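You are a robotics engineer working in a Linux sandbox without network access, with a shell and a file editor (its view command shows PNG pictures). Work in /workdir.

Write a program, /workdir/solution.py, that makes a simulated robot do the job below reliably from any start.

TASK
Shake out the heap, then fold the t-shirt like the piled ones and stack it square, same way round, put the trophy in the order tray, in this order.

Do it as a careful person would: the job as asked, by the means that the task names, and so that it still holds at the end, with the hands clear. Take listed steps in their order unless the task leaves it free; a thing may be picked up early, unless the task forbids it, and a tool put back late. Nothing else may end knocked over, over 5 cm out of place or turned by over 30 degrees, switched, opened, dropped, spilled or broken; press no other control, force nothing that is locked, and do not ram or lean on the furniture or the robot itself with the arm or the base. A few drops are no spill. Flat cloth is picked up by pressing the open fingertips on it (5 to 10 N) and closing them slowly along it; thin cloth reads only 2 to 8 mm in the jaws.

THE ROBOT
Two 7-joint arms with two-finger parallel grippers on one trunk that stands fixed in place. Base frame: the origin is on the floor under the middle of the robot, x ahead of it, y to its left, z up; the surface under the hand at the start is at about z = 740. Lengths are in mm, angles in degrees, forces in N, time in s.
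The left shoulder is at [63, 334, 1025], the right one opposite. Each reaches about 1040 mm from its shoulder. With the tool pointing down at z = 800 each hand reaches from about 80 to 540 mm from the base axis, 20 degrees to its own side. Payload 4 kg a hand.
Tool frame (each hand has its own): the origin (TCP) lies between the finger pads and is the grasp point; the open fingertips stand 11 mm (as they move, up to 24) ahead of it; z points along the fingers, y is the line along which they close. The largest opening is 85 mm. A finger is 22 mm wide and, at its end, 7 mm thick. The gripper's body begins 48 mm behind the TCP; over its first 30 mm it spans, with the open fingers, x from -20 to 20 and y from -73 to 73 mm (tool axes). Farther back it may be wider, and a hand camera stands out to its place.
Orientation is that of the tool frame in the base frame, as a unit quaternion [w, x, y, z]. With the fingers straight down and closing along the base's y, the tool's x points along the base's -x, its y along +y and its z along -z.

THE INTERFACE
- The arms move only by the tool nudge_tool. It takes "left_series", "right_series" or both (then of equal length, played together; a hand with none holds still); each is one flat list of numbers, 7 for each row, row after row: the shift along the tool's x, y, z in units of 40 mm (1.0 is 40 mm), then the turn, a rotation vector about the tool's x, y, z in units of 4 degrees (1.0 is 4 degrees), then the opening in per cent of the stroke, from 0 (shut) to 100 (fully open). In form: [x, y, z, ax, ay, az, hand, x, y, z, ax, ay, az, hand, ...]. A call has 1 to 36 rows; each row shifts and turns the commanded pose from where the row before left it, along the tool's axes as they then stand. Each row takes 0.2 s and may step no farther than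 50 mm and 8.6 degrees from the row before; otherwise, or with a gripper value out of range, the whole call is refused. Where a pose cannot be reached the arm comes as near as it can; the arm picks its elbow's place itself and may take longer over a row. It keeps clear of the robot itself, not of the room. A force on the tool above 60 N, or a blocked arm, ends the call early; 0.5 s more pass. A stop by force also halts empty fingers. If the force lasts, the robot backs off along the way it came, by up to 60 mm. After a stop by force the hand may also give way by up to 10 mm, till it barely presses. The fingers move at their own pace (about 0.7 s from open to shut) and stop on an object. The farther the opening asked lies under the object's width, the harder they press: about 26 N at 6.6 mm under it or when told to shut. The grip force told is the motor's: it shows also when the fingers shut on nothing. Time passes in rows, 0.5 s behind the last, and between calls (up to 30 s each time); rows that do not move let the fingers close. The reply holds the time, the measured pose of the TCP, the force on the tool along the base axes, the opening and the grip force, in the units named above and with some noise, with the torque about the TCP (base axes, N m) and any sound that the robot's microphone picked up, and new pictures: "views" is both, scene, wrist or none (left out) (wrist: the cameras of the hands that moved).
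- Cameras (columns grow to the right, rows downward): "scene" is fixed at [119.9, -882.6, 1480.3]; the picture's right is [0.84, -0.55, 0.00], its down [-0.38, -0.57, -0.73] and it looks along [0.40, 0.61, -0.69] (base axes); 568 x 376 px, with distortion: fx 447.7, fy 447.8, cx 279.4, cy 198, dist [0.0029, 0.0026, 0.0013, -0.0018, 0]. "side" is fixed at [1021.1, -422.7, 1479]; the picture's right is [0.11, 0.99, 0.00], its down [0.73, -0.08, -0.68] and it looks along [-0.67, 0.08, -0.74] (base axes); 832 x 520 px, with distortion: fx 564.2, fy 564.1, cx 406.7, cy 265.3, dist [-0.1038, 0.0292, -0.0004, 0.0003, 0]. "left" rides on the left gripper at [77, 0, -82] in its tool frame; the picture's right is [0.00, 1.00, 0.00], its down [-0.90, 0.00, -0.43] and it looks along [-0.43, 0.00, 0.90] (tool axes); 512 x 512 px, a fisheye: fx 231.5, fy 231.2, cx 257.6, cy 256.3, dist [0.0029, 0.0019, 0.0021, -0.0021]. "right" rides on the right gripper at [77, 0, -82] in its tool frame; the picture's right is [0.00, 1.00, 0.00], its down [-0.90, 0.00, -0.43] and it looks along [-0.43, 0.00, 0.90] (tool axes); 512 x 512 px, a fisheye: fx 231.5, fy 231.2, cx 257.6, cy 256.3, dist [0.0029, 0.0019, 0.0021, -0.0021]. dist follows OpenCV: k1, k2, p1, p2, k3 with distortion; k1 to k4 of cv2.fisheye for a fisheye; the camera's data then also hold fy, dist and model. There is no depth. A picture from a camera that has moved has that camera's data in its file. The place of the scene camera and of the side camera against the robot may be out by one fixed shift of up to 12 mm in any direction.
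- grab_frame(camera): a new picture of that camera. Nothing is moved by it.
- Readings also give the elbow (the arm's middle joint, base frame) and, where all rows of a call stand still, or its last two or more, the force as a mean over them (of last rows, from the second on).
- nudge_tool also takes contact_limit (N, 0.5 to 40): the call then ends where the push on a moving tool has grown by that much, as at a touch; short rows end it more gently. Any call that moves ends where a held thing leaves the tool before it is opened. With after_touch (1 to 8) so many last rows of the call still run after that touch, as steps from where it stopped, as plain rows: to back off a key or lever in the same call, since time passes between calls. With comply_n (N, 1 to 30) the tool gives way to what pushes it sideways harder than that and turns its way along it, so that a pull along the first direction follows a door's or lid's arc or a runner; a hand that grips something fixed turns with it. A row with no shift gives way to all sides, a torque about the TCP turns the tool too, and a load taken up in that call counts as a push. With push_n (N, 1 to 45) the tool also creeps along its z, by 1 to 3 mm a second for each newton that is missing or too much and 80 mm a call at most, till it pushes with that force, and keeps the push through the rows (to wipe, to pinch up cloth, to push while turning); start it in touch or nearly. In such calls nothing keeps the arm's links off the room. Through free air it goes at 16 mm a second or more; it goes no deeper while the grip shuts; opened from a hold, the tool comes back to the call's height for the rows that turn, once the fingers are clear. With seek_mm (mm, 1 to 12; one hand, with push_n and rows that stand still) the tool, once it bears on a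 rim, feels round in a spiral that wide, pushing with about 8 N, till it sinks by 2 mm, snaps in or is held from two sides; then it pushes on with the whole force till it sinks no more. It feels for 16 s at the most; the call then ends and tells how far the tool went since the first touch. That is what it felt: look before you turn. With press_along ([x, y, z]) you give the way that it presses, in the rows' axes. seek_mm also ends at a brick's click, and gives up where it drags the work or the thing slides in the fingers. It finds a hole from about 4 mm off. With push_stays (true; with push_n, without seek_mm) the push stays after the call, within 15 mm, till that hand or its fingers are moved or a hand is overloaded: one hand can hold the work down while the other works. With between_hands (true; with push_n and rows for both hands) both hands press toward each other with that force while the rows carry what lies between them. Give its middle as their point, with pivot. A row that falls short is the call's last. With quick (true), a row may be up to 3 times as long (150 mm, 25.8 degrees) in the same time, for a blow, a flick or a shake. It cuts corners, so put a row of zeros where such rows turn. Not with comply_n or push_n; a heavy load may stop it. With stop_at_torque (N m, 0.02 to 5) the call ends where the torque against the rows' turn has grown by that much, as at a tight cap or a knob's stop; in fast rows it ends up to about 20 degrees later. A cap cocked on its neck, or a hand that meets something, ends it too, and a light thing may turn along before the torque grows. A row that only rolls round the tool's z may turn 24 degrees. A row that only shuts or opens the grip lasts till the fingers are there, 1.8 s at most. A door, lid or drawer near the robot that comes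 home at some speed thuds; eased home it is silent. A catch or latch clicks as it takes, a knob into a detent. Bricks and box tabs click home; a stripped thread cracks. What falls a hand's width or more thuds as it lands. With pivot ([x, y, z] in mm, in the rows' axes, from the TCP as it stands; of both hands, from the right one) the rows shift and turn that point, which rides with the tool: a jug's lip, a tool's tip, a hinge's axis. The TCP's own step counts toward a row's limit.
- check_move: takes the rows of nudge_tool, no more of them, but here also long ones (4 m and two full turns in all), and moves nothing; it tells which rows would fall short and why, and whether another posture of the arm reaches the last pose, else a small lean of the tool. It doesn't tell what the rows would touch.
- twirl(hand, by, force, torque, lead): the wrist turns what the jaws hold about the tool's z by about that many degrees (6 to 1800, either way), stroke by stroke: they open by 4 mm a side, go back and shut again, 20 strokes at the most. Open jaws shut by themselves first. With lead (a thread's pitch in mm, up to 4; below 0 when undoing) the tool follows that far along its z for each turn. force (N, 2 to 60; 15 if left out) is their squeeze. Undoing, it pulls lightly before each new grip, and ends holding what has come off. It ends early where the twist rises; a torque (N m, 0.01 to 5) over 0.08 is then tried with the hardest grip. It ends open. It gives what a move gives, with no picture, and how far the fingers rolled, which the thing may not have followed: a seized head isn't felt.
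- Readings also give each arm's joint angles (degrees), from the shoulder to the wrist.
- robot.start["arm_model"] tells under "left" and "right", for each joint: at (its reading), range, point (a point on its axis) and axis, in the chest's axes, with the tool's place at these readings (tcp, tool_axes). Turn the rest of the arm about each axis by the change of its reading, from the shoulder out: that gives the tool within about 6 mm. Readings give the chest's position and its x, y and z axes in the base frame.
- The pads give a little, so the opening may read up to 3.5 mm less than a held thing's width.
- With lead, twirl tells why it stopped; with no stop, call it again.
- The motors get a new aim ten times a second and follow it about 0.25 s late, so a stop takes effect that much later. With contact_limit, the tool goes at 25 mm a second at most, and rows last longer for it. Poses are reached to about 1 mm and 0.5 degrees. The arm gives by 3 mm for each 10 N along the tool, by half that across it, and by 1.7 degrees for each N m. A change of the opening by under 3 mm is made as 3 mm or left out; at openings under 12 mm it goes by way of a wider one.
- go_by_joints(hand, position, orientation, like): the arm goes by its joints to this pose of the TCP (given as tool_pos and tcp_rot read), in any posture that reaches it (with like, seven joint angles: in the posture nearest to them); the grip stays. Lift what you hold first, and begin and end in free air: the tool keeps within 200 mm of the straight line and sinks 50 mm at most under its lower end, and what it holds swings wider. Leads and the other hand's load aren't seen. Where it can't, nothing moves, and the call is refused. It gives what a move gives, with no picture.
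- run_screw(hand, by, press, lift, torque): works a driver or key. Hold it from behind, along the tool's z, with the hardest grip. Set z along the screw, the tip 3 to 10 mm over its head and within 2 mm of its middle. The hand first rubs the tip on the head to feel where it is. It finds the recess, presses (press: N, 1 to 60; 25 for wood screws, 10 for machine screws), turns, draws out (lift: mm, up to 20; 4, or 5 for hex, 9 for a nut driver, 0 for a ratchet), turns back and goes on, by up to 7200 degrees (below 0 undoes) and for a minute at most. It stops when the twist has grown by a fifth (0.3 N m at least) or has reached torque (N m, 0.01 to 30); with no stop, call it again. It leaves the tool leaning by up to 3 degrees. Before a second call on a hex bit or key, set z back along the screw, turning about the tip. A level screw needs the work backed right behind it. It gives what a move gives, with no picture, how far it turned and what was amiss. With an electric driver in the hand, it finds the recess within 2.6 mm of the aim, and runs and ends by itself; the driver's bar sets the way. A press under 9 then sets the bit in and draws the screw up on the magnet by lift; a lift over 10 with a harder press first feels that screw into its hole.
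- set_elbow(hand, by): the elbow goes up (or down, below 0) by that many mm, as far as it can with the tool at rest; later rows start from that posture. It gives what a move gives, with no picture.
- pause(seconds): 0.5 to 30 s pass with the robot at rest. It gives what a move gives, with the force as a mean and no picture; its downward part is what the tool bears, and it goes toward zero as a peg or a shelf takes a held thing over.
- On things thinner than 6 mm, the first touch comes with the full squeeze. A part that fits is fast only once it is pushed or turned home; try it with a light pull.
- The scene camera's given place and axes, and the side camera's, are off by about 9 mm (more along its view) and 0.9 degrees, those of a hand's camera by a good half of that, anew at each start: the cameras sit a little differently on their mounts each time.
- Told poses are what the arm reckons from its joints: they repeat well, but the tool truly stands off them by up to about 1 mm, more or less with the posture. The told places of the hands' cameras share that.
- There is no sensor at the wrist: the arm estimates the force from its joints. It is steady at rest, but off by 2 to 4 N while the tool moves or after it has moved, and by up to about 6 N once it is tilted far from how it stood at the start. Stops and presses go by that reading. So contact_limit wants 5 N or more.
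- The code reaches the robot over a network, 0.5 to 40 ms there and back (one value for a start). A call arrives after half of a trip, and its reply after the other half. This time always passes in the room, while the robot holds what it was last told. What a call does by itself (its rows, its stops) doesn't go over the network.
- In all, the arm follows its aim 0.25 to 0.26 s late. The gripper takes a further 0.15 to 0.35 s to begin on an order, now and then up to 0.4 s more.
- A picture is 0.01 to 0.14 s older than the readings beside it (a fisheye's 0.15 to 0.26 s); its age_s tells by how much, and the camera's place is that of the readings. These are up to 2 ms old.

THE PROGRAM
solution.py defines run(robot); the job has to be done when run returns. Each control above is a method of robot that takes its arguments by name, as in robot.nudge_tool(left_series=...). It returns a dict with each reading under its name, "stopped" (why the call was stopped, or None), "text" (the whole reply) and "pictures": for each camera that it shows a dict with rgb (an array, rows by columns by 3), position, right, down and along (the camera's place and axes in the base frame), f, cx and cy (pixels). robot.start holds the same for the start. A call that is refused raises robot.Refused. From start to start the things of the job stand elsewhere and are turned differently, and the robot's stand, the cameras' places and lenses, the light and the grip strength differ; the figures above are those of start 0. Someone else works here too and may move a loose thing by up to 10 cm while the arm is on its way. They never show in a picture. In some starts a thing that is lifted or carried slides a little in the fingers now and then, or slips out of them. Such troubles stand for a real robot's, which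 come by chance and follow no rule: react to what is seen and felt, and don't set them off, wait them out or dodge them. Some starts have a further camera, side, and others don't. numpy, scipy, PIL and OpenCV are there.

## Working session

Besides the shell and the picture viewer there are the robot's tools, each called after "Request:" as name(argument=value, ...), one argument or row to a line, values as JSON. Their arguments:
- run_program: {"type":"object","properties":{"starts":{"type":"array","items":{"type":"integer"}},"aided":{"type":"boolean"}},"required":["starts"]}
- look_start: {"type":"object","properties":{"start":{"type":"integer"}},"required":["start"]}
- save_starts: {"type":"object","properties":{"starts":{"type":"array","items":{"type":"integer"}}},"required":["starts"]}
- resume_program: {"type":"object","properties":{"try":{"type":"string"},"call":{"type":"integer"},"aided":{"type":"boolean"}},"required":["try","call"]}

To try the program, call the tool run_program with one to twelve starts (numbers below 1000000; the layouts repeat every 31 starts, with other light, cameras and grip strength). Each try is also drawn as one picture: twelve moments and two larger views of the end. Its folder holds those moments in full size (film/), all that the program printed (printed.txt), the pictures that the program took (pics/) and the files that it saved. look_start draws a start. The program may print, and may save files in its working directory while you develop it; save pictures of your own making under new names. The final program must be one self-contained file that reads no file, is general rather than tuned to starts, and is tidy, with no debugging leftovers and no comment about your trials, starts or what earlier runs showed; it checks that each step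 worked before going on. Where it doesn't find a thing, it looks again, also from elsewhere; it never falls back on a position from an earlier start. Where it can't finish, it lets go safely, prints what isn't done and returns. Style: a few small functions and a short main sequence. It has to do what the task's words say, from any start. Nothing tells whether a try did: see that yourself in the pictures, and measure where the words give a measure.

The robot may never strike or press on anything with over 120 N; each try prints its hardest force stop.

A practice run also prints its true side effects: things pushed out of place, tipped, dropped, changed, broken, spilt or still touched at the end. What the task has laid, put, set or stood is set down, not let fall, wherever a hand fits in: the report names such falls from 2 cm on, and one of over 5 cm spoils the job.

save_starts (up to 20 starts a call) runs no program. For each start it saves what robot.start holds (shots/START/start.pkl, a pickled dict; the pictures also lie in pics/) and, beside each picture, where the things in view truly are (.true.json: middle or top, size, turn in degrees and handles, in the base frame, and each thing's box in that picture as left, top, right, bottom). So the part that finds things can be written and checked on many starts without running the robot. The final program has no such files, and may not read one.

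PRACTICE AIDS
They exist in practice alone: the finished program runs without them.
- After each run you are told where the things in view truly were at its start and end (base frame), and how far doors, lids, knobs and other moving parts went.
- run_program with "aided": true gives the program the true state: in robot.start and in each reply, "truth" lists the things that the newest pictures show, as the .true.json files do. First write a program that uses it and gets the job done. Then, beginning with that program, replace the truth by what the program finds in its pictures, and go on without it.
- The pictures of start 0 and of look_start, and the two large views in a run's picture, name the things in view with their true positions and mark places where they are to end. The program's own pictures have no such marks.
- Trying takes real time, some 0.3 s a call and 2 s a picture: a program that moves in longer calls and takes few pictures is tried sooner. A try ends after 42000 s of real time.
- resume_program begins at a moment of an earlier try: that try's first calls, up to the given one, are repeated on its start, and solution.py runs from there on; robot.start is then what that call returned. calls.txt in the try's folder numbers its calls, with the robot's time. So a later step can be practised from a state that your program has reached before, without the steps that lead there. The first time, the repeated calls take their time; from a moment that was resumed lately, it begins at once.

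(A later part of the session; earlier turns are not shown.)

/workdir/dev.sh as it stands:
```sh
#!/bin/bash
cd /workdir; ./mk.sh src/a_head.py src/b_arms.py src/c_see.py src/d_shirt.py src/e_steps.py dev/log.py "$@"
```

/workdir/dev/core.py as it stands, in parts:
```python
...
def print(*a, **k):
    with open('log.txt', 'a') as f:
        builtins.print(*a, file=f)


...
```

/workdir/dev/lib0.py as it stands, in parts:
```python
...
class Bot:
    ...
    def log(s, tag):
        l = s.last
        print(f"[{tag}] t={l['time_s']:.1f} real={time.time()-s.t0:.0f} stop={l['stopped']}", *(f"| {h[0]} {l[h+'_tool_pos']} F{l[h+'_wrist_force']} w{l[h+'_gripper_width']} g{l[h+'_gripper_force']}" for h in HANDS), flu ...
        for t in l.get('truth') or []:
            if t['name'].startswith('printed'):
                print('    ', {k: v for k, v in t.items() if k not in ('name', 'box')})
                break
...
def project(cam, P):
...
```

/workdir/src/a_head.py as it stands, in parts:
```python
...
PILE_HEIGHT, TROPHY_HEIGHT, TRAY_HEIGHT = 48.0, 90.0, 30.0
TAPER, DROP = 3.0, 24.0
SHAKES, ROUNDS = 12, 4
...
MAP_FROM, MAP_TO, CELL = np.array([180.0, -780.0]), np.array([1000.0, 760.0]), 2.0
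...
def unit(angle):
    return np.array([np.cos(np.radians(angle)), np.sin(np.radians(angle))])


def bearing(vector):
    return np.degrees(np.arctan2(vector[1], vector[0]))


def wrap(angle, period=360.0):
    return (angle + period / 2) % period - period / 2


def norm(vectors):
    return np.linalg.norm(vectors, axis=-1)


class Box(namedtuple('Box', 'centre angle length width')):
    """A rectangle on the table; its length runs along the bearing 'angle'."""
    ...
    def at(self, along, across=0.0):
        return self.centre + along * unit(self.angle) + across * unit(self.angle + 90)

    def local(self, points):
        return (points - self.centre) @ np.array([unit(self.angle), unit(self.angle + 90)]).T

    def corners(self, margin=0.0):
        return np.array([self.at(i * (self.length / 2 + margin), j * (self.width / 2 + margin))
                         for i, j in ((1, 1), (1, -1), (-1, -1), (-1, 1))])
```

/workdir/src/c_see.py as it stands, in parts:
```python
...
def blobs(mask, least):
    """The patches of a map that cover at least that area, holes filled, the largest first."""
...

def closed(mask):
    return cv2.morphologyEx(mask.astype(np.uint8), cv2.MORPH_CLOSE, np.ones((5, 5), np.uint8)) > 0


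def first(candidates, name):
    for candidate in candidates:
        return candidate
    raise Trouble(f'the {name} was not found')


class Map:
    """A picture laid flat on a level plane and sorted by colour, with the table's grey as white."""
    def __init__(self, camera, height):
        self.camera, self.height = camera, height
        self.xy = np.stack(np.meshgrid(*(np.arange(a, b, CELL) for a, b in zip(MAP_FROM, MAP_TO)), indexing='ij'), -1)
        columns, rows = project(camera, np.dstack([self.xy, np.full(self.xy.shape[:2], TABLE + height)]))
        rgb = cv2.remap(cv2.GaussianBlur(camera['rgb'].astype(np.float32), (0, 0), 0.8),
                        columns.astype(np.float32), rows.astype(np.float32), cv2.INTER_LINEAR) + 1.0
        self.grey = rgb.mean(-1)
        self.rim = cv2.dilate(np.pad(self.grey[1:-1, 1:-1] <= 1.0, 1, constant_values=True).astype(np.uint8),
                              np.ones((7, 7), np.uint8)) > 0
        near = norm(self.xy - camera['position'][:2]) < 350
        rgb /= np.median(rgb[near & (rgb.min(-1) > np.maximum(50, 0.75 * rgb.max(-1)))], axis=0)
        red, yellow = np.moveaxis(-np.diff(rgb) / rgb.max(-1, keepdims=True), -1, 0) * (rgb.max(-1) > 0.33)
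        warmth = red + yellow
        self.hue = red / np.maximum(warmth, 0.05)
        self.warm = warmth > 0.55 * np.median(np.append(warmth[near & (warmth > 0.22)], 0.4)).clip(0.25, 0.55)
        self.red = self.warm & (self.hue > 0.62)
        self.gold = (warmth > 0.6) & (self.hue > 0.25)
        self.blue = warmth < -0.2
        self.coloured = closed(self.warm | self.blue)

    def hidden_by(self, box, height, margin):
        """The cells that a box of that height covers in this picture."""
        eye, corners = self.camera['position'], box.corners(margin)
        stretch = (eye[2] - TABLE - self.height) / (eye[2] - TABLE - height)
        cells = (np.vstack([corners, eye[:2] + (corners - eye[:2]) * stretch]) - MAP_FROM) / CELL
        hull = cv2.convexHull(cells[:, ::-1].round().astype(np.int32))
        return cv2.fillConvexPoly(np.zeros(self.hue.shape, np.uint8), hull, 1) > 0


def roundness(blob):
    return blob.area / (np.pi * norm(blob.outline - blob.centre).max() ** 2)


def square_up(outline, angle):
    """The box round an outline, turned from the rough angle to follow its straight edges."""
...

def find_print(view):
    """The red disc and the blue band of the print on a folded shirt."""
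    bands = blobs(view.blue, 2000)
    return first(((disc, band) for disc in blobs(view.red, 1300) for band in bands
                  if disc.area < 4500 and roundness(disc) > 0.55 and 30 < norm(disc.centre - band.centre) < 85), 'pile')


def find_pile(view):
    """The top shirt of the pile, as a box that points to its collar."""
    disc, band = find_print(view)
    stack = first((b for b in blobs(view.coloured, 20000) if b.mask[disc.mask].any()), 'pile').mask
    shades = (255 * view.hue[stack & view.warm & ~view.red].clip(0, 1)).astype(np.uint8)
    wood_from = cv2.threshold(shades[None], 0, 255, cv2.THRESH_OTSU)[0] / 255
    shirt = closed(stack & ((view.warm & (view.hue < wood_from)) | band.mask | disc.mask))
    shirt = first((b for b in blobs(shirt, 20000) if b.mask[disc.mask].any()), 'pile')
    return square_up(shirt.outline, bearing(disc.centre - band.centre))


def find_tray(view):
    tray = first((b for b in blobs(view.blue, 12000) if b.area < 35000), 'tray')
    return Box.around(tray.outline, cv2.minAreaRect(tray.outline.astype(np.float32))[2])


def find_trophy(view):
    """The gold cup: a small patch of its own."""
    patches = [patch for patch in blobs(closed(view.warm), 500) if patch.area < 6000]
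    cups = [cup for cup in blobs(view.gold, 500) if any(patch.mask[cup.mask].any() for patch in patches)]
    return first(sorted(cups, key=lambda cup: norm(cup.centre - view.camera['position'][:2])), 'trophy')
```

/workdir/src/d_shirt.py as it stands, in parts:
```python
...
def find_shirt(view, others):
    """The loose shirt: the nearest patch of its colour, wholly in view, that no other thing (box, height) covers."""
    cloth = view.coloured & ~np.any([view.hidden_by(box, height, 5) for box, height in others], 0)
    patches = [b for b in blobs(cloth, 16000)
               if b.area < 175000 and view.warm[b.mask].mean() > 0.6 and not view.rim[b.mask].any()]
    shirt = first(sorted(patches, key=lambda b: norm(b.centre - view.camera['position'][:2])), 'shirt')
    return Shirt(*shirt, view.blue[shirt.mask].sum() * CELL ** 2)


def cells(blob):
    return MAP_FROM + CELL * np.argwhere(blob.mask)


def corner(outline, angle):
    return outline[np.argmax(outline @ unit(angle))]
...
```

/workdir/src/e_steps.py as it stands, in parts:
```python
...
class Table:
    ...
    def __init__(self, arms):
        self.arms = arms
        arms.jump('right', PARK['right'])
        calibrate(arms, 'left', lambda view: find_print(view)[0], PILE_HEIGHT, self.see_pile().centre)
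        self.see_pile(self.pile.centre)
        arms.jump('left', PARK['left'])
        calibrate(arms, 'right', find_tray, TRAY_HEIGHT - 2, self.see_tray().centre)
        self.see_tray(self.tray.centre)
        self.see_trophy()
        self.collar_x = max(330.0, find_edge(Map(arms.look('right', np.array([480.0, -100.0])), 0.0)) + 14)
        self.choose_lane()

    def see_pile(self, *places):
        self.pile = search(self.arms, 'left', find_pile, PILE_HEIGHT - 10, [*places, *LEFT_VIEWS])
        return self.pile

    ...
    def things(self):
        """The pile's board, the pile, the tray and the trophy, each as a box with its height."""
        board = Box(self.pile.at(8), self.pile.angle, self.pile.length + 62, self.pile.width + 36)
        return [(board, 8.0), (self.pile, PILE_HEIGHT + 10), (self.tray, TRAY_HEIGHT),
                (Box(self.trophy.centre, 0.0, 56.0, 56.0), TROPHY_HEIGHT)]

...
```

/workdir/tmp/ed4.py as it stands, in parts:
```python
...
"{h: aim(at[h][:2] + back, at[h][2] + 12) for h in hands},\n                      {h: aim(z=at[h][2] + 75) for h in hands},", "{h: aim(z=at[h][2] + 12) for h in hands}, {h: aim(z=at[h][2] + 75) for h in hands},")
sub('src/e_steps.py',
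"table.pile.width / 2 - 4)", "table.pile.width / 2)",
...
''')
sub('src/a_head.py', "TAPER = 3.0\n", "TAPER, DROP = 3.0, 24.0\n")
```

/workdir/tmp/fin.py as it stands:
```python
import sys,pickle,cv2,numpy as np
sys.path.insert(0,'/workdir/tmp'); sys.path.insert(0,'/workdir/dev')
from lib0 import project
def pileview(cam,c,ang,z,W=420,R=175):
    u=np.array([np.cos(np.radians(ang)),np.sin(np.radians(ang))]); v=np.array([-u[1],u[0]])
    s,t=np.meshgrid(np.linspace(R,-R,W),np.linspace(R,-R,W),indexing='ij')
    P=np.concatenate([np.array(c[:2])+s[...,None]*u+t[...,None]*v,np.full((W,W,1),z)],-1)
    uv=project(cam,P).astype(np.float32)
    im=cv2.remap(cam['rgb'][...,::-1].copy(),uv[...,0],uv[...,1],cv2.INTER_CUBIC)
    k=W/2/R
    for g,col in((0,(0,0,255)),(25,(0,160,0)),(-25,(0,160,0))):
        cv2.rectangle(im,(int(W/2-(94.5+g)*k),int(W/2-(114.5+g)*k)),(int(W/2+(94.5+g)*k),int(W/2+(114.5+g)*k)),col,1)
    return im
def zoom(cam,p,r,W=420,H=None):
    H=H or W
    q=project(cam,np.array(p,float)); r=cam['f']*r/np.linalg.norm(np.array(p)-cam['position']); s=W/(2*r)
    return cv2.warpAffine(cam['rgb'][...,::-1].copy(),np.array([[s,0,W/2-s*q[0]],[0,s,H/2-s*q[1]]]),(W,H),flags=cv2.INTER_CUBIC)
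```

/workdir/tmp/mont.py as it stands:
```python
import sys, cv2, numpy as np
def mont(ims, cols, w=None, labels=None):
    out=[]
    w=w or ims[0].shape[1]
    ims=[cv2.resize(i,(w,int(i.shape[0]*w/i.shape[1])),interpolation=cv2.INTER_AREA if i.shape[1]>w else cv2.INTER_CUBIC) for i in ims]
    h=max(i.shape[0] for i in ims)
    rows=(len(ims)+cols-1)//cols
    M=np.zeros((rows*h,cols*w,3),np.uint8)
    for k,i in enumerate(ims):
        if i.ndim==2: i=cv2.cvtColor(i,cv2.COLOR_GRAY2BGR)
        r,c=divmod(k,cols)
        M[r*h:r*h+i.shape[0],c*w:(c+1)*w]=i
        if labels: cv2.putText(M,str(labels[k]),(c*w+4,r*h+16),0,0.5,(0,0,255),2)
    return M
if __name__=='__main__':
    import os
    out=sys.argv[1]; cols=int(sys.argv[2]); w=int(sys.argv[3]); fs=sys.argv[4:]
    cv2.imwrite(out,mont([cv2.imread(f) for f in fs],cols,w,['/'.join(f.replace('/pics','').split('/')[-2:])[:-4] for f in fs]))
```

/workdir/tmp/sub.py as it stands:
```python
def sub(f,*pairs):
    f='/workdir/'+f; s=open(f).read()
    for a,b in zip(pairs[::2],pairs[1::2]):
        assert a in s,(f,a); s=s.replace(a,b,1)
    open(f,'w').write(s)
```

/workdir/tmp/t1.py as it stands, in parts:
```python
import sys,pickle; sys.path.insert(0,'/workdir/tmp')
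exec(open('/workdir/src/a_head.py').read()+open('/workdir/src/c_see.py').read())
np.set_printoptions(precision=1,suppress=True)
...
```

View /workdir/tmp/a.jpg

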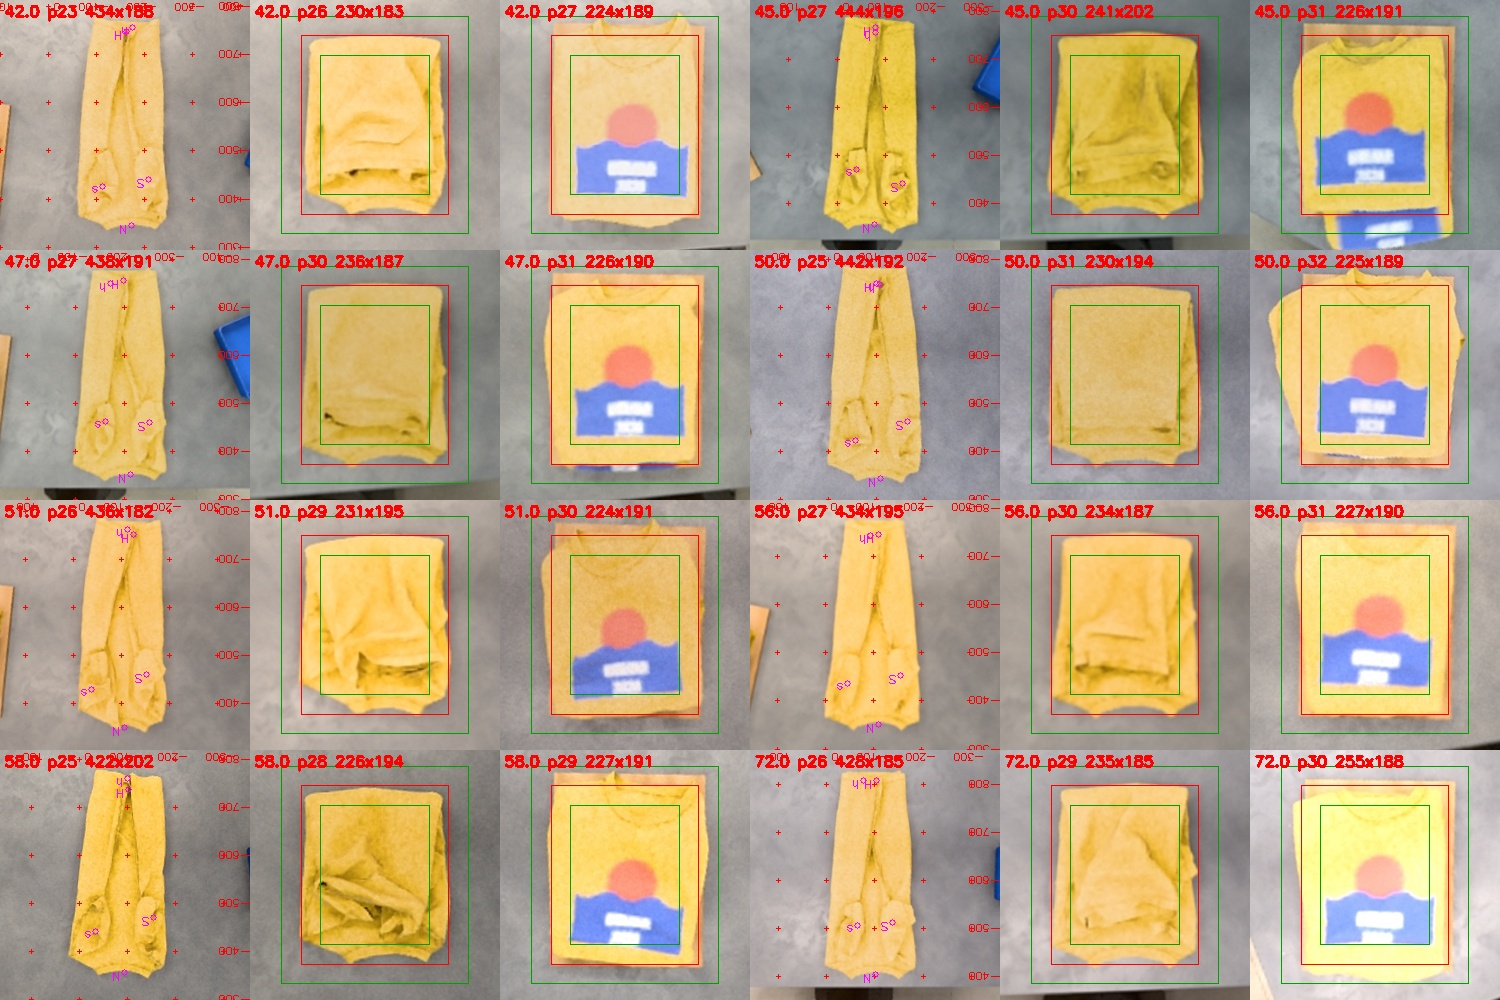

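```bash
cd /workdir; for s in 44 48 57 50 49; do echo "## $s"; sed -n '/== fold_across/,$p' runs/032_start$s/log.txt | grep -E '^\[pinch|TEXT' | sed 's/ J\[[^]]*\]//g; s/ real=[0-9]*//' | cut -c1-330 | head -6; done; for s in 42 45 47 51 56 58 72; do echo "## $s";  sed -n '/== stack/,/== check/p' runs/032_start$s/log.txt | grep -E '^\[pinch 5|TEXT|^\[_staged|^\[stack' | sed 's/ J\[[^]]*\]//g; s/ real=[0-9]*//' | cut -c1-200; done
```

```text
## 44
[pinch 7r] t=322.9  | l [758,-127,14] F[0,-1,1] w34.3 | r [758,-236,14] F[-1,-2,2] w34.3 | c122 sw9,7
[pinch 5r] t=325.9  | l [763,-132,9] F[-2,2,5] w2.0 | r [759,-234,7] F[-3,-4,7] w2.3 | c115 sw9,7
[pinch 7r] t=367.9  | l [577,-114,31] F[-1,1,2] w55.4 | r [573,-251,30] F[0,-2,0] w55.4 | c147 sw25,20
[pinch 5r] t=372.2  | l [577,-119,10] F[-2,3,8] w0.0 | r [575,-246,9] F[-1,-3,10] w3.1 | c136 sw25,19
[pinch 7r] t=413.0  | l [568,-114,31] F[-1,1,1] w55.4 | r [568,-246,30] F[-1,-3,2] w55.4 | c142 sw26,20
[pinch 5r] t=417.5  | l [569,-120,8] F[-2,4,10] w0.0 | r [569,-240,9] F[-2,-4,10] w1.6 | c130 sw26,19
## 48
[pinch 7r] t=319.2  | l [762,-36,15] F[-1,-1,2] w33.6 | r [765,-126,15] F[-1,0,1] w34.0 | c102 sw7,9
[pinch 5r] t=325.5  | l [765,-39,7] F[-3,1,8] w2.4 | r [766,-122,7] F[-2,1,8] w4.8 | c95 sw7,9
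[pinch 7r] t=367.9  | l [578,-33,30] F[-1,-1,3] w55.2 | r [586,-152,31] F[1,1,0] w56.0 | c130 sw22,22
[pinch 5r] t=372.0  | l [579,-38,9] F[-2,2,9] w0.0 | r [587,-147,9] F[-2,0,10] w1.6 | c119 sw22,22
[pinch 7r] t=412.6  | l [571,-35,29] F[-1,1,3] w55.6 | r [575,-153,30] F[0,0,2] w56.0 | c127 sw22,21
[pinch 5r] t=417.2  | l [572,-41,8] F[-3,2,9] w0.0 | r [576,-148,9] F[-2,-1,10] w0.0 | c116 sw22,21
## 57
[pinch 7r] t=467.4  | l [757,-56,14] F[0,0,2] w33.9 | r [753,-157,14] F[-1,1,1] w34.4 | c113 sw11,9
[pinch 5r] t=470.2  | l [761,-60,8] F[-2,3,7] w2.8 | r [755,-154,4] F[-1,0,9] w3.9 | c106 sw11,8
[pinch 7r] t=513.0  | l [567,-42,29] F[0,1,1] w55.2 | r [562,-166,29] F[1,0,1] w55.2 | c133 sw23,21
[pinch 5r] t=516.7  | l [567,-48,10] F[0,3,10] w0.0 | r [564,-161,8] F[-2,-1,10] w2.8 | c122 sw23,20
[pinch 7r] t=558.5  | l [560,-44,30] F[0,-1,1] w55.7 | r [556,-165,31] F[0,0,2] w55.7 | c130 sw23,20
[pinch 5r] t=563.4  | l [561,-49,9] F[-2,2,10] w0.0 | r [557,-160,8] F[-3,-1,9] w1.7 | c119 sw22,20
## 50
[pinch 7r] t=308.7  | l [764,-47,14] F[1,0,2] w34.4 | r [763,-151,14] F[0,2,0] w34.4 | c116 sw8,8
[pinch 5r] t=315.0  | l [768,-52,6] F[-2,2,8] w1.1 | r [765,-146,5] F[-2,1,8] w4.1 | c106 sw8,8
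[pinch 7r] t=356.6  | l [574,-30,31] F[1,0,2] w55.1 | r [570,-169,30] F[-2,0,-1] w55.1 | c149 sw23,21
[pinch 5r] t=360.3  | l [575,-35,10] F[0,4,9] w0.0 | r [572,-163,10] F[0,2,9] w5.5 | c137 sw22,21
[pinch 7r] t=400.4  | l [571,-30,30] F[1,0,0] w55.5 | r [572,-166,30] F[0,1,-1] w55.5 | c145 sw23,21
[pinch 5r] t=403.7  | l [573,-35,10] F[1,3,9] w1.9 | r [572,-162,11] F[-2,-1,9] w4.8 | c135 sw22,21
## 49
[pinch 7r] t=314.7  | l [772,-70,14] F[0,0,0] w34.4 | r [769,-174,15] F[0,0,0] w34.4 | c116 sw12,4
[pinch 5r] t=317.4  | l [777,-75,7] F[-2,2,7] w0.0 | r [770,-171,6] F[-2,-3,7] w2.8 | c109 sw12,4
[pinch 7r] t=350.5  | l [780,-70,14] F[0,1,-1] w34.4 | r [771,-177,14] F[0,-1,0] w34.4 | c120 sw11,7
[pinch 5r] t=353.4  | l [785,-76,6] F[-3,2,7] w0.0 | r [771,-174,6] F[-1,-1,7] w3.2 | c111 sw11,7
[pinch 7r] t=385.7  | l [787,-71,13] F[-1,0,0] w34.0 | r [775,-178,15] F[0,0,-1] w34.4 | c119 sw11,6
[pinch 5r] t=388.8  | l [792,-78,7] F[-3,1,7] w0.0 | r [777,-175,5] F[-1,-1,8] w3.2 | c112 sw11,6
## 42
[pinch 5r] t=360.1  | l [575,-99,12] F[0,4,9] w6.1 | r [568,-213,8] F[-1,-2,9] w5.0 | c124 sw26,24
[_staged_carry 22r] t=365.2  | l [622,256,302] F[0,0,-4] w5.8 | r [614,131,301] F[0,-2,1] w5.0 | c138 sw25,30
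[_staged_carry 18r] t=369.3  | l [384,276,78] F[0,1,0] w5.8 | r [372,150,79] F[1,-2,-1] w5.0 | c136 sw17,17
[stack 10r] t=371.9  | l [334,281,85] F[0,2,-1] w50.8 | r [325,154,86] F[1,0,-1] w51.1 | c137 sw16,12
## 45
[pinch 5r] t=371.4  | l [584,-23,11] F[-4,2,9] w4.7 | r [580,-148,10] F[0,1,11] w5.6 | c135 sw22,21
[_staged_carry 27r] t=377.5  | l [626,455,304] F[-3,-2,1] w4.3 | r [694,336,303] F[2,2,0] w4.7 | c149 sw15,32
[_staged_carry 18r] t=381.9  | l [417,335,77] F[-2,0,3] w4.3 | r [482,218,77] F[2,2,0] w4.3 | c143 sw11,27
[stack 10r] t=384.4  | l [372,313,86] F[-3,-2,1] w50.8 | r [440,194,86] F[0,2,0] w51.1 | c145 sw11,25
## 47
[pinch 5r] t=362.5  | l [585,-144,11] F[1,4,9] w5.3 | r [574,-263,11] F[-1,-1,8] w4.8 | c129 sw25,19
[_staged_carry 23r] t=368.5  | l [668,210,302] F[0,1,-2] w5.3 | r [655,81,304] F[-1,1,-3] w4.8 | c142 sw26,26
[_staged_carry 18r] t=372.6  | l [426,236,69] F[3,0,-4] w5.3 | r [414,107,69] F[1,0,-1] w4.8 | c139 sw19,18
[stack 10r] t=375.8  | l [380,241,75] F[0,1,-2] w50.8 | r [366,112,75] F[0,1,-1] w51.3 | c140 sw17,16
## 51
[pinch 5r] t=363.6  | l [579,-38,13] F[-3,2,9] w5.7 | r [572,-161,12] F[-2,1,9] w3.9 | c132 sw23,21
[_staged_carry 23r] t=369.5  | l [668,310,304] F[0,1,-1] w5.2 | r [661,178,302] F[0,0,2] w3.9 | c148 sw24,27
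[_staged_carry 18r] t=373.8  | l [427,323,79] F[0,0,0] w5.2 | r [420,189,79] F[-2,0,0] w3.9 | c144 sw17,21
[stack 10r] t=376.4  | l [379,326,86] F[-2,1,-2] w51.5 | r [373,192,86] F[0,-2,0] w50.7 | c143 sw16,19
## 56
[pinch 5r] t=367.2  | l [575,-52,11] F[-1,3,8] w5.3 | r [572,-166,9] F[0,-1,10] w6.0 | c123 sw23,20
[_staged_carry 22r] t=372.3  | l [633,288,304] F[0,0,0] w5.3 | r [611,165,305] F[0,-1,0] w6.0 | c137 sw23,25
[_staged_carry 18r] t=376.6  | l [395,330,68] F[3,0,1] w5.3 | r [372,209,68] F[2,0,1] w6.0 | c133 sw18,11
[stack 10r] t=379.1  | l [347,340,76] F[2,-1,-1] w51.2 | r [325,217,76] F[2,-1,1] w51.7 | c133 sw16,6
## 58
[pinch 5r] t=363.1  | l [582,-33,13] F[-5,0,8] w4.0 | r [571,-155,11] F[-2,0,9] w4.8 | c133 sw23,21
[_staged_carry 25r] t=368.8  | l [647,427,305] F[-2,1,1] w4.0 | r [652,294,301] F[2,1,0] w4.8 | c151 sw22,28
[_staged_carry 18r] t=373.0  | l [405,418,69] F[0,0,2] w4.0 | r [411,285,69] F[2,3,2] w4.5 | c142 sw17,22
[stack 10r] t=375.5  | l [356,417,75] F[-1,-2,0] w51.2 | r [361,283,74] F[0,1,0] w51.2 | c143 sw15,22
## 72
[pinch 5r] t=367.8  | l [638,-42,13] F[0,-1,8] w3.9 | r [634,-151,10] F[0,0,10] w5.2 | c119 sw24,23
[_staged_carry 25r] t=373.3  | l [792,355,306] F[0,-2,0] w3.6 | r [744,247,300] F[-1,2,1] w4.7 | c136 sw30,23
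[_staged_carry 19r] t=377.9  | l [539,456,78] F[1,-2,0] w3.6 | r [496,341,77] F[1,1,0] w4.7 | c133 sw24,20
[stack 10r] t=380.4  | l [493,474,86] F[0,-1,0] w51.2 | r [449,362,87] F[1,1,0] w50.7 | c131 sw23,22
```

```bash
cd /workdir; cat > tmp/pin.py <<'E'
# pin.py RUN stage starts: picture before each pinch of a stage with the jaws drawn
import sys,pickle,re,cv2,numpy as np
sys.path.insert(0,'/workdir/tmp'); sys.path.insert(0,'/workdir/dev')
from fin import pileview
from lib0 import project
from mont import mont
ims=[];lab=[];W=290;R=120
for a in sys.argv[2:]:
    s,stage,n=a.split(':'); d=f'/workdir/runs/{sys.argv[1]}_start{s}'; on=False;k=0
    for l in open(d+'/log.txt'):
        if l.startswith('== ') and 'PRINT' not in l: on=l.split()[1]==stage
        if l.startswith('<p'): pic=l[1:].split()[0]
        if on and l.startswith('[pinch 5r') and k<int(n):
            k+=1; m=re.findall(r'[lr] \[(-?\d+),(-?\d+),(-?\d+)\] F\[.*?\] w([\d.]+)',l); p=np.array(m,float); c=p[:,:2].mean(0)-[50,0]
            cam=list(pickle.load(open(f'{d}/{pic}.pkl','rb'))['pics'].values())[0]
            x,y=np.meshgrid(c[0]+np.linspace(R,-R,W),c[1]+np.linspace(R,-R,W),indexing='ij')
            uv=project(cam,np.dstack([x,y,x*0+755])).astype(np.float32)
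            im=cv2.remap(cam['rgb'][...,::-1].copy(),uv[...,0],uv[...,1],cv2.INTER_CUBIC); h=27 if stage=='stack' else 17
            px=lambda q:(int(W/2-(q[1]-c[1])*W/2/R),int(W/2-(q[0]-c[0])*W/2/R))
            for q in p: cv2.rectangle(im,px(q[:2]+[h,11]),px(q[:2]-[h,11]),(255,0,0),1)
            ims.append(im); lab.append(f'{s} {pic} w{p[0,3]} {p[1,3]}')
cv2.imwrite('/workdir/tmp/a.jpg',mont(ims,5,W,lab))
E
python3 tmp/pin.py 032 44:stack:2 48:stack:2 57:stack:1 50:stack:1 42:stack:1 47:stack:1 56:stack:1 72:stack:1 49:fold_across:2 50:fold_across:1 44:fold_across:1 56:fold_across:1
```

```text
(no output)
```

View /workdir/tmp/a.jpg

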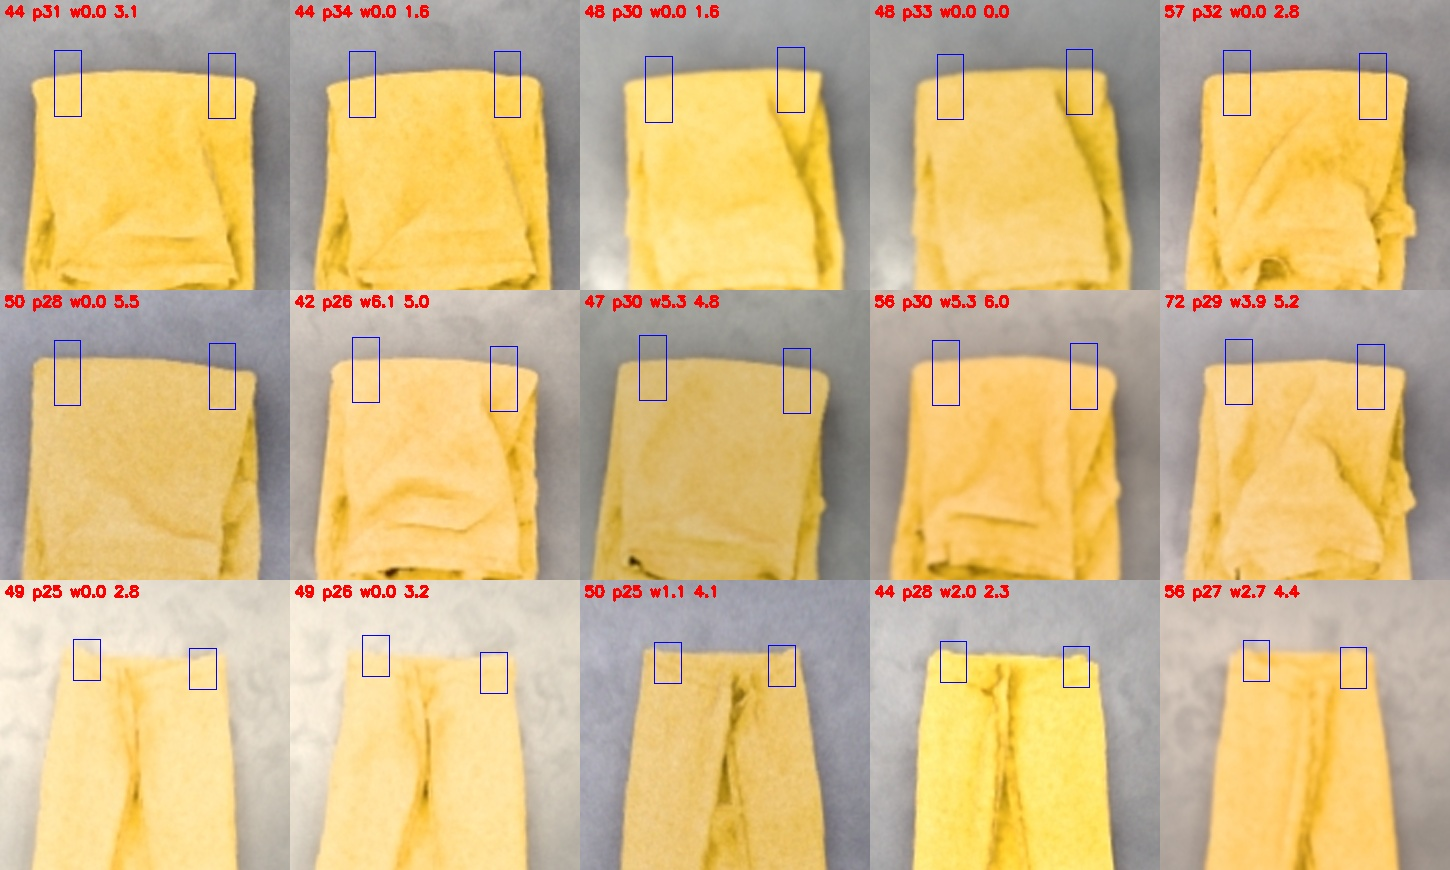

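```bash
cd /workdir; for s in 42 44 45 47 48 49 50 51 56 57 58 72; do echo -n "$s: "; grep 'find_pile' runs/032_start$s/log.txt | sed 's/{.*//; s/ *find_pile//' | tail -n +2| tr '\n' ';' | cut -c1-200 | tr '\n' ' '; grep -m1 -o "'centre': \[[^]]*\], 'yaw': [-0-9.]*" runs/032_start$s/log.txt; done; grep -B3 -A3 "trophy was not found" runs/032_start45/log.txt | cut -c1-150; cat > tmp/pl.py <<'E'
import sys,pickle,cv2,numpy as np
sys.path.insert(0,'/workdir/tmp')
from mont import mont
exec(''.join(open(f'/workdir/src/{f}.py').read() for f in ('a_head','b_arms','c_see','d_shirt','e_steps')))
ims=[];lab=[]
for a in sys.argv[1:]:
    P=pickle.load(open(f'/workdir/runs/{a}.pkl','rb')); v=Map(P['pics']['left'],38.); b=find_pile(v)
    i,j=((b.centre-MAP_FROM)/CELL).astype(int); sl=np.s_[i-95:i+95,j-95:j+95]
    c,r=project(v.camera,np.dstack([v.xy,np.full(v.xy.shape[:2],778.)])); im=cv2.remap(v.camera['rgb'][...,::-1].copy(),c.astype(np.float32),r.astype(np.float32),1)
    cv2.polylines(im,[((b.corners()-MAP_FROM)/CELL)[:,::-1].round().astype(np.int32)],True,(0,0,255),1)
    ims+=[im[sl],cv2.applyColorMap((np.clip(v.hue+0.1,0,0.8)*318*v.warm).astype(np.uint8),cv2.COLORMAP_JET)[sl]]; lab+=[a[-11:],'']
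cv2.imwrite('/workdir/tmp/a.jpg',mont(ims,6,250,lab))
E
grep -B1 find_pile runs/032_start72/log.txt | grep '^<p' | cut -c1-5 | tr '\n' ' '; python3 tmp/pl.py 032_start72/p06 032_start72/p27 032_start72/p30
```

```text
42:  [461. 207.] -5.0 224x189 ; [461. 207.] -4.8 224x189 ; [465. 207.] -3.7 276x186 ; 'centre': [462.0, 208.0, 777.0], 'yaw': -95.0
44:  [446. 174.] -13.1 213x181 ; [448. 180.] -13.3 225x190 ; [449. 178.] -12.3 226x190 ; [448. 180.] -13.1 225x190 ; [449. 178.] -12.3 226x191 ; 'centre': [448.0, 181.0, 777.0], 'yaw': -103.0
45:  [523. 328.] 29.5 221x187 ; [522. 318.] 29.4 226x191 ; [522. 318.] 29.3 226x191 ; [503. 311.] 33.1 276x202 ; 'centre': [521.0, 317.0, 777.0], 'yaw': -61.0
47:  [501. 161.] -5.6 227x192 ; [505. 162.] -5.7 225x190 ; [505. 163.] -6.0 226x190 ; [505. 163.] -3.3 247x206 ; 'centre': [505.0, 162.0, 777.0], 'yaw': -95.0
48:  [575. 315.] 14.2 216x182 ; [579. 311.] 14.2 225x191 ; [579. 312.] 14.1 226x191 ; [579. 312.] 14.3 226x191 ; [579. 312.] 14.1 225x191 ; 'centre': [578.0, 311.0, 777.0], 'yaw': -76.0
49:  [476. 237.] 15.5 224x190 ; 'centre': [475.0, 236.0, 777.0], 'yaw': -74.0
50:  [522. 306.] 21.7 220x186 ; [517. 314.] 20.9 224x190 ; [517. 313.] 21.7 225x189 ; [517. 313.] 21.6 225x189 ; [528. 331.] 18.4 244x256 ; 'centre': [516.0, 313.0, 777.0], 'yaw': -68.0
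51:  [513. 255.] -3.3 225x189 ; [508. 253.] -3.8 224x188 ; [508. 253.] -2.9 224x191 ; [514. 252.] 1.4 253x209 ; 'centre': [508.0, 253.0, 777.0], 'yaw': -94.0
56:  [467. 255.] -10.3 227x190 ; [468. 255.] -10.3 227x190 ; [472. 255.] -10.2 244x202 ; 'centre': [469.0, 256.0, 777.0], 'yaw': -100.0
57:  [471. 274.] 13.0 218x184 ; [468. 271.] 13.0 226x192 ; [468. 271.] 13.1 225x191 ; [468. 271.] 13.3 225x193 ; [469. 271.] 13.0 227x192 ; 'centre': [467.0, 272.0, 777.0], 'yaw': -77.0
58:  [490. 364.] 2.8 214x181 ; [492. 354.] 1.8 223x189 ; [492. 354.] 2.0 227x191 ; [499. 353.] -2.8 248x210 ; 'centre': [493.0, 353.0, 777.0], 'yaw': -87.0
72:  [603. 364.] -20.6 220x184 ; [601. 364.] -20.8 222x186 ; [608. 363.] -21.5 255x188 ; [603. 372.] -20.7 261x196 ; 'centre': [601.0, 364.0, 777.0], 'yaw': -111.0
<p36 right t=446.4 real=1768>
    find_trophy [452.  74.] 1428.0 0.63 {'centre': [679.0, -369.0, 789.0], 'yaw': 142.0}
<p37 right t=452.5 real=1773>
!! find_trophy Trouble('the trophy was not found')
<p38 right t=458.7 real=1779>
    find_trophy [ 683. -367.] 1184.0 0.93 {'centre': [679.0, -369.0, 789.0], 'yaw': 142.0}
<p39 right t=462.9 real=1783>
<p01  <p02  <p06  <p27  <p30  
```

View /workdir/tmp/a.jpg

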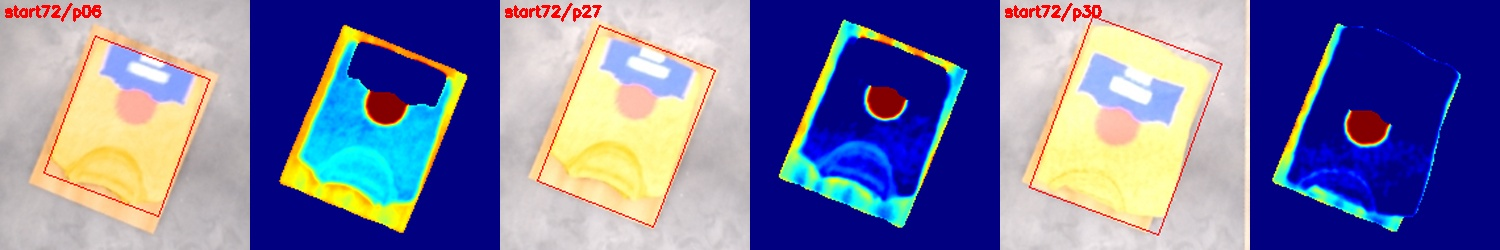

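```bash
cd /workdir; cat > tmp/pp.py <<'E'
import sys,pickle,glob
exec(''.join(open(f'/workdir/src/{f}.py').read() for f in ('a_head','b_arms','c_see','d_shirt','e_steps')))
np.set_printoptions(precision=1,suppress=True,linewidth=200)
R=[];N=[]
for d in sorted(glob.glob('/workdir/runs/0[123][0-9]_start*')):
    if int(d.split('/')[-1][:3]) not in (18,28,32): continue
    pic=None;n=0
    for l in open(d+'/log.txt'):
        if l.startswith('== check') or l.startswith('[stack'): break
        if l.startswith('<p'): pic=l[1:].split()[0]
        if l.startswith('    find_pile') and int(pic[1:])>=6 and n<3:
            n+=1;P=pickle.load(open(f'{d}/{pic}.pkl','rb')); v=Map(P['pics']['left'],48.)
            t=max((t for t in P['truth'] if t['name'].startswith('folded')),key=lambda t:t['centre'][2]); T=Box(np.array(t['centre'][:2]),t['yaw']+90,229,189)
            disc,band=find_print(v); a0=bearing(disc.centre-band.centre)
            pts=cells(band); w,e=np.linalg.eigh(np.cov(pts.T)); a1=a0+wrap(bearing(e[:,0])-a0,180)
            st=first((b for b in blobs(v.coloured,20000) if b.mask[disc.mask].any()),'p'); bx=square_up(st.outline,a1)
            L=T.local(st.outline)
            R.append([*T.local(disc.centre),*T.local(band.centre),wrap(a0-T.angle),wrap(a1-T.angle),wrap(bx.angle-T.angle),*L.min(0),*L.max(0),disc.area,band.area]);N.append(d[-12:]+pic)
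R=np.array(R);print(len(R));print('disc2 band2 a0 a1 asil min2 max2 areas')
for f in (np.mean,np.std,np.min,np.max): print(f(R,0))
E
python3 tmp/pp.py
```

```text
65
disc2 band2 a0 a1 asil min2 max2 areas
[ -30.5    1.5  -79.9    0.3    1.4    0.5   -1.2 -122.1 -105.2  134.5   98.2 2152.1 6315. ]
[  0.8   0.8   1.9   1.1   0.6   0.5   0.5   2.7   2.5   2.9   2.4 133.3 544.4]
[ -32.1   -0.6  -83.5   -2.4    0.1   -0.5   -2.2 -127.8 -109.2  123.8   92.2 1792.  4836. ]
[ -28.4    3.4  -74.8    2.6    2.5    1.3   -0.3 -116.2  -97.5  137.7  102.  2448.  7092. ]
```

```bash
cd /workdir/tmp; cat > ed5.py <<'E'
from sub import sub
s=open('/workdir/src/c_see.py').read()
a,b=s.index('def find_print('),s.index('def find_tray(')
s=s[:a]+'''def find_pile(view):
    """The top shirt of the pile, known by its print (a red disc over a blue band), as a box that points to its collar."""
    bands = blobs(view.blue, 2000)
    discs = view.nearest_first(disc for disc in blobs(view.red, 1300) if disc.area < 4500 and roundness(disc) > 0.55)
    disc, band = first(((d, b) for d in discs for b in bands if 30 < norm(d.centre - b.centre) < 85), 'pile')
    angle = bearing(disc.centre - band.centre)
    angle += wrap(bearing(np.linalg.eigh(np.cov(cells(band).T))[1][:, 0]) - angle, 180.0)
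    return Box(disc.centre + DISC_TO_MIDDLE * unit(angle), angle, FOLDED_LENGTH, FOLDED_WIDTH)


'''+s[b:]
open('/workdir/src/c_see.py','w').write(s)
sub('src/c_see.py',
'''    def hidden_by(''','''    def nearest_first(self, patches):
        return sorted(patches, key=lambda patch: norm(patch.centre - self.camera['position'][:2]))

    def hidden_by(''',
"first(sorted(cups, key=lambda cup: norm(cup.centre - view.camera['position'][:2])), 'trophy')", "first(view.nearest_first(cups), 'trophy')",
'''def closed(mask):''','''def cells(blob):
    return MAP_FROM + CELL * np.argwhere(blob.mask)


def closed(mask):''',
"        self.hue = red / np.maximum(warmth, 0.05)\n", "        hue = red / np.maximum(warmth, 0.05)\n",
"(self.hue > 0.62)", "(hue > 0.62)", "(self.hue > 0.25)", "(hue > 0.25)", "np.zeros(self.hue.shape", "np.zeros(self.grey.shape")
sub('src/d_shirt.py',
'''def cells(blob):
    return MAP_FROM + CELL * np.argwhere(blob.mask)


''','',
"first(sorted(patches, key=lambda b: norm(b.centre - view.camera['position'][:2])), 'shirt')", "first(view.nearest_first(patches), 'shirt')")
sub('src/a_head.py', "TAPER, DROP", "FOLDED_LENGTH, FOLDED_WIDTH, DISC_TO_MIDDLE = 229.0, 189.0, 30.0\nTAPER, DROP")
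sub('src/e_steps.py', "lambda view: find_print(view)[0], PILE_HEIGHT,", "find_pile, PILE_HEIGHT,", "find_pile, PILE_HEIGHT - 10, [*places", "find_pile, PILE_HEIGHT, [*places",
"self.pile.length + 62, self.pile.width + 36", "FOLDED_LENGTH + 58, FOLDED_WIDTH + 36", "Box(self.pile.at(8), self.pile.angle", "Box(self.pile.at(7, -3), self.pile.angle")
E
python3 ed5.py; cd ..; cat > tmp/cs.py <<'E'
import sys,pickle,glob
sys.path.insert(0,'/workdir/tmp')
exec(''.join(open(f'/workdir/src/{f}.py').read() for f in ('a_head','b_arms','c_see','d_shirt','e_steps')))
np.set_printoptions(precision=0,suppress=True,linewidth=200)
for d in sorted(sum((glob.glob(f'/workdir/runs/{r}_start*') for r in sys.argv[1:]),[])):
    on=False
    for l in open(d+'/log.txt'):
        if l.startswith('== check_stack'): on=True
        if l.startswith('<p') and on:
            on=False; P=pickle.load(open(f'{d}/{l[1:].split()[0]}.pkl','rb')); cam=P['pics']['left']
            t=max((t for t in P['truth'] if t['name'].startswith('folded')),key=lambda t:t['centre'][2]); T=Box(np.array(t['centre'][:2]),t['yaw']+90,229,189)
            s=[t for t in P['truth'] if t['name'].startswith('printed')][0]
            try: top=find_pile(Map(cam,78.)); tp=f'{T.local(top.centre)} {wrap(top.angle-T.angle):5.1f}'
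            except Trouble: tp='no print'
            v=Map(cam,52.); L=T.local(v.nearest_first(blobs(v.coloured,20000))[0].outline)
            print(d[-12:].rjust(12),tp,'sil',L.min(0),L.max(0),'neck',T.local(np.array(s['neck'][:2])),int(s['neck'][2]-788),'own',*T.local(np.array(s['own_corners'])[:,:2]),'top',int(s['top_z']-788),s['lies_open'])
E
python3 tmp/cs.py 031 032 | sed 's/\.\([] ]\)/\1/g'
```

```text
/031_start75 [-3  9]   2.4 sil [-127 -106] [136 102] neck [83 16] 2 own [70 38] [ 43 -22] [ 14 -54] [-12  43] top 49 0.25
/032_start42 [ 30 -10]  -1.1 sil [-138 -106] [145 100] neck [127 -19] -6 own [35 21] [ 28 -21] [ 39 -51] [63 29] top 41 0.3
/032_start45 [100   6]  -4.6 sil [-107 -117] [200 113] neck [170 -11] -37 own [118  58] [114 -31] [121 -58] [99 44] top 33 0.3
/032_start47 [59 -5]  -0.3 sil [-110 -108] [155 106] neck [135 -14] -20 own [74 24] [ 87 -36] [ 81 -88] [43 48] top 33 0.3
/032_start50 [43 -2]  -3.6 sil [-122 -120] [145 140] neck [139 -25] -28 own [ 84 116] [ 67 -59] [  45 -100] [103 102] top 37 0.35
/032_start51 [25  6]   7.9 sil [-126 -106] [139 112] neck [123  13] -10 own [51 17] [ 77 -61] [ 30 -62] [49 73] top 37 0.31
/032_start56 [40 -7]  -2.7 sil [-127 -109] [135 104] neck [121 -13] -20 own [58 28] [ 57 -19] [ 54 -67] [58 64] top 35 0.3
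/032_start58 [ 22 -13]  -8.7 sil [-124 -110] [136 103] neck [116 -35] -3 own [66 33] [ 62 -63] [ 17 -80] [66 59] top 38 0.3
/032_start72 [35 -4]  -0.7 sil [-134 -105] [135 110] neck [118  -7] -13 own [60 54] [ 37 -30] [ 30 -51] [31 51] top 37 0.31
```

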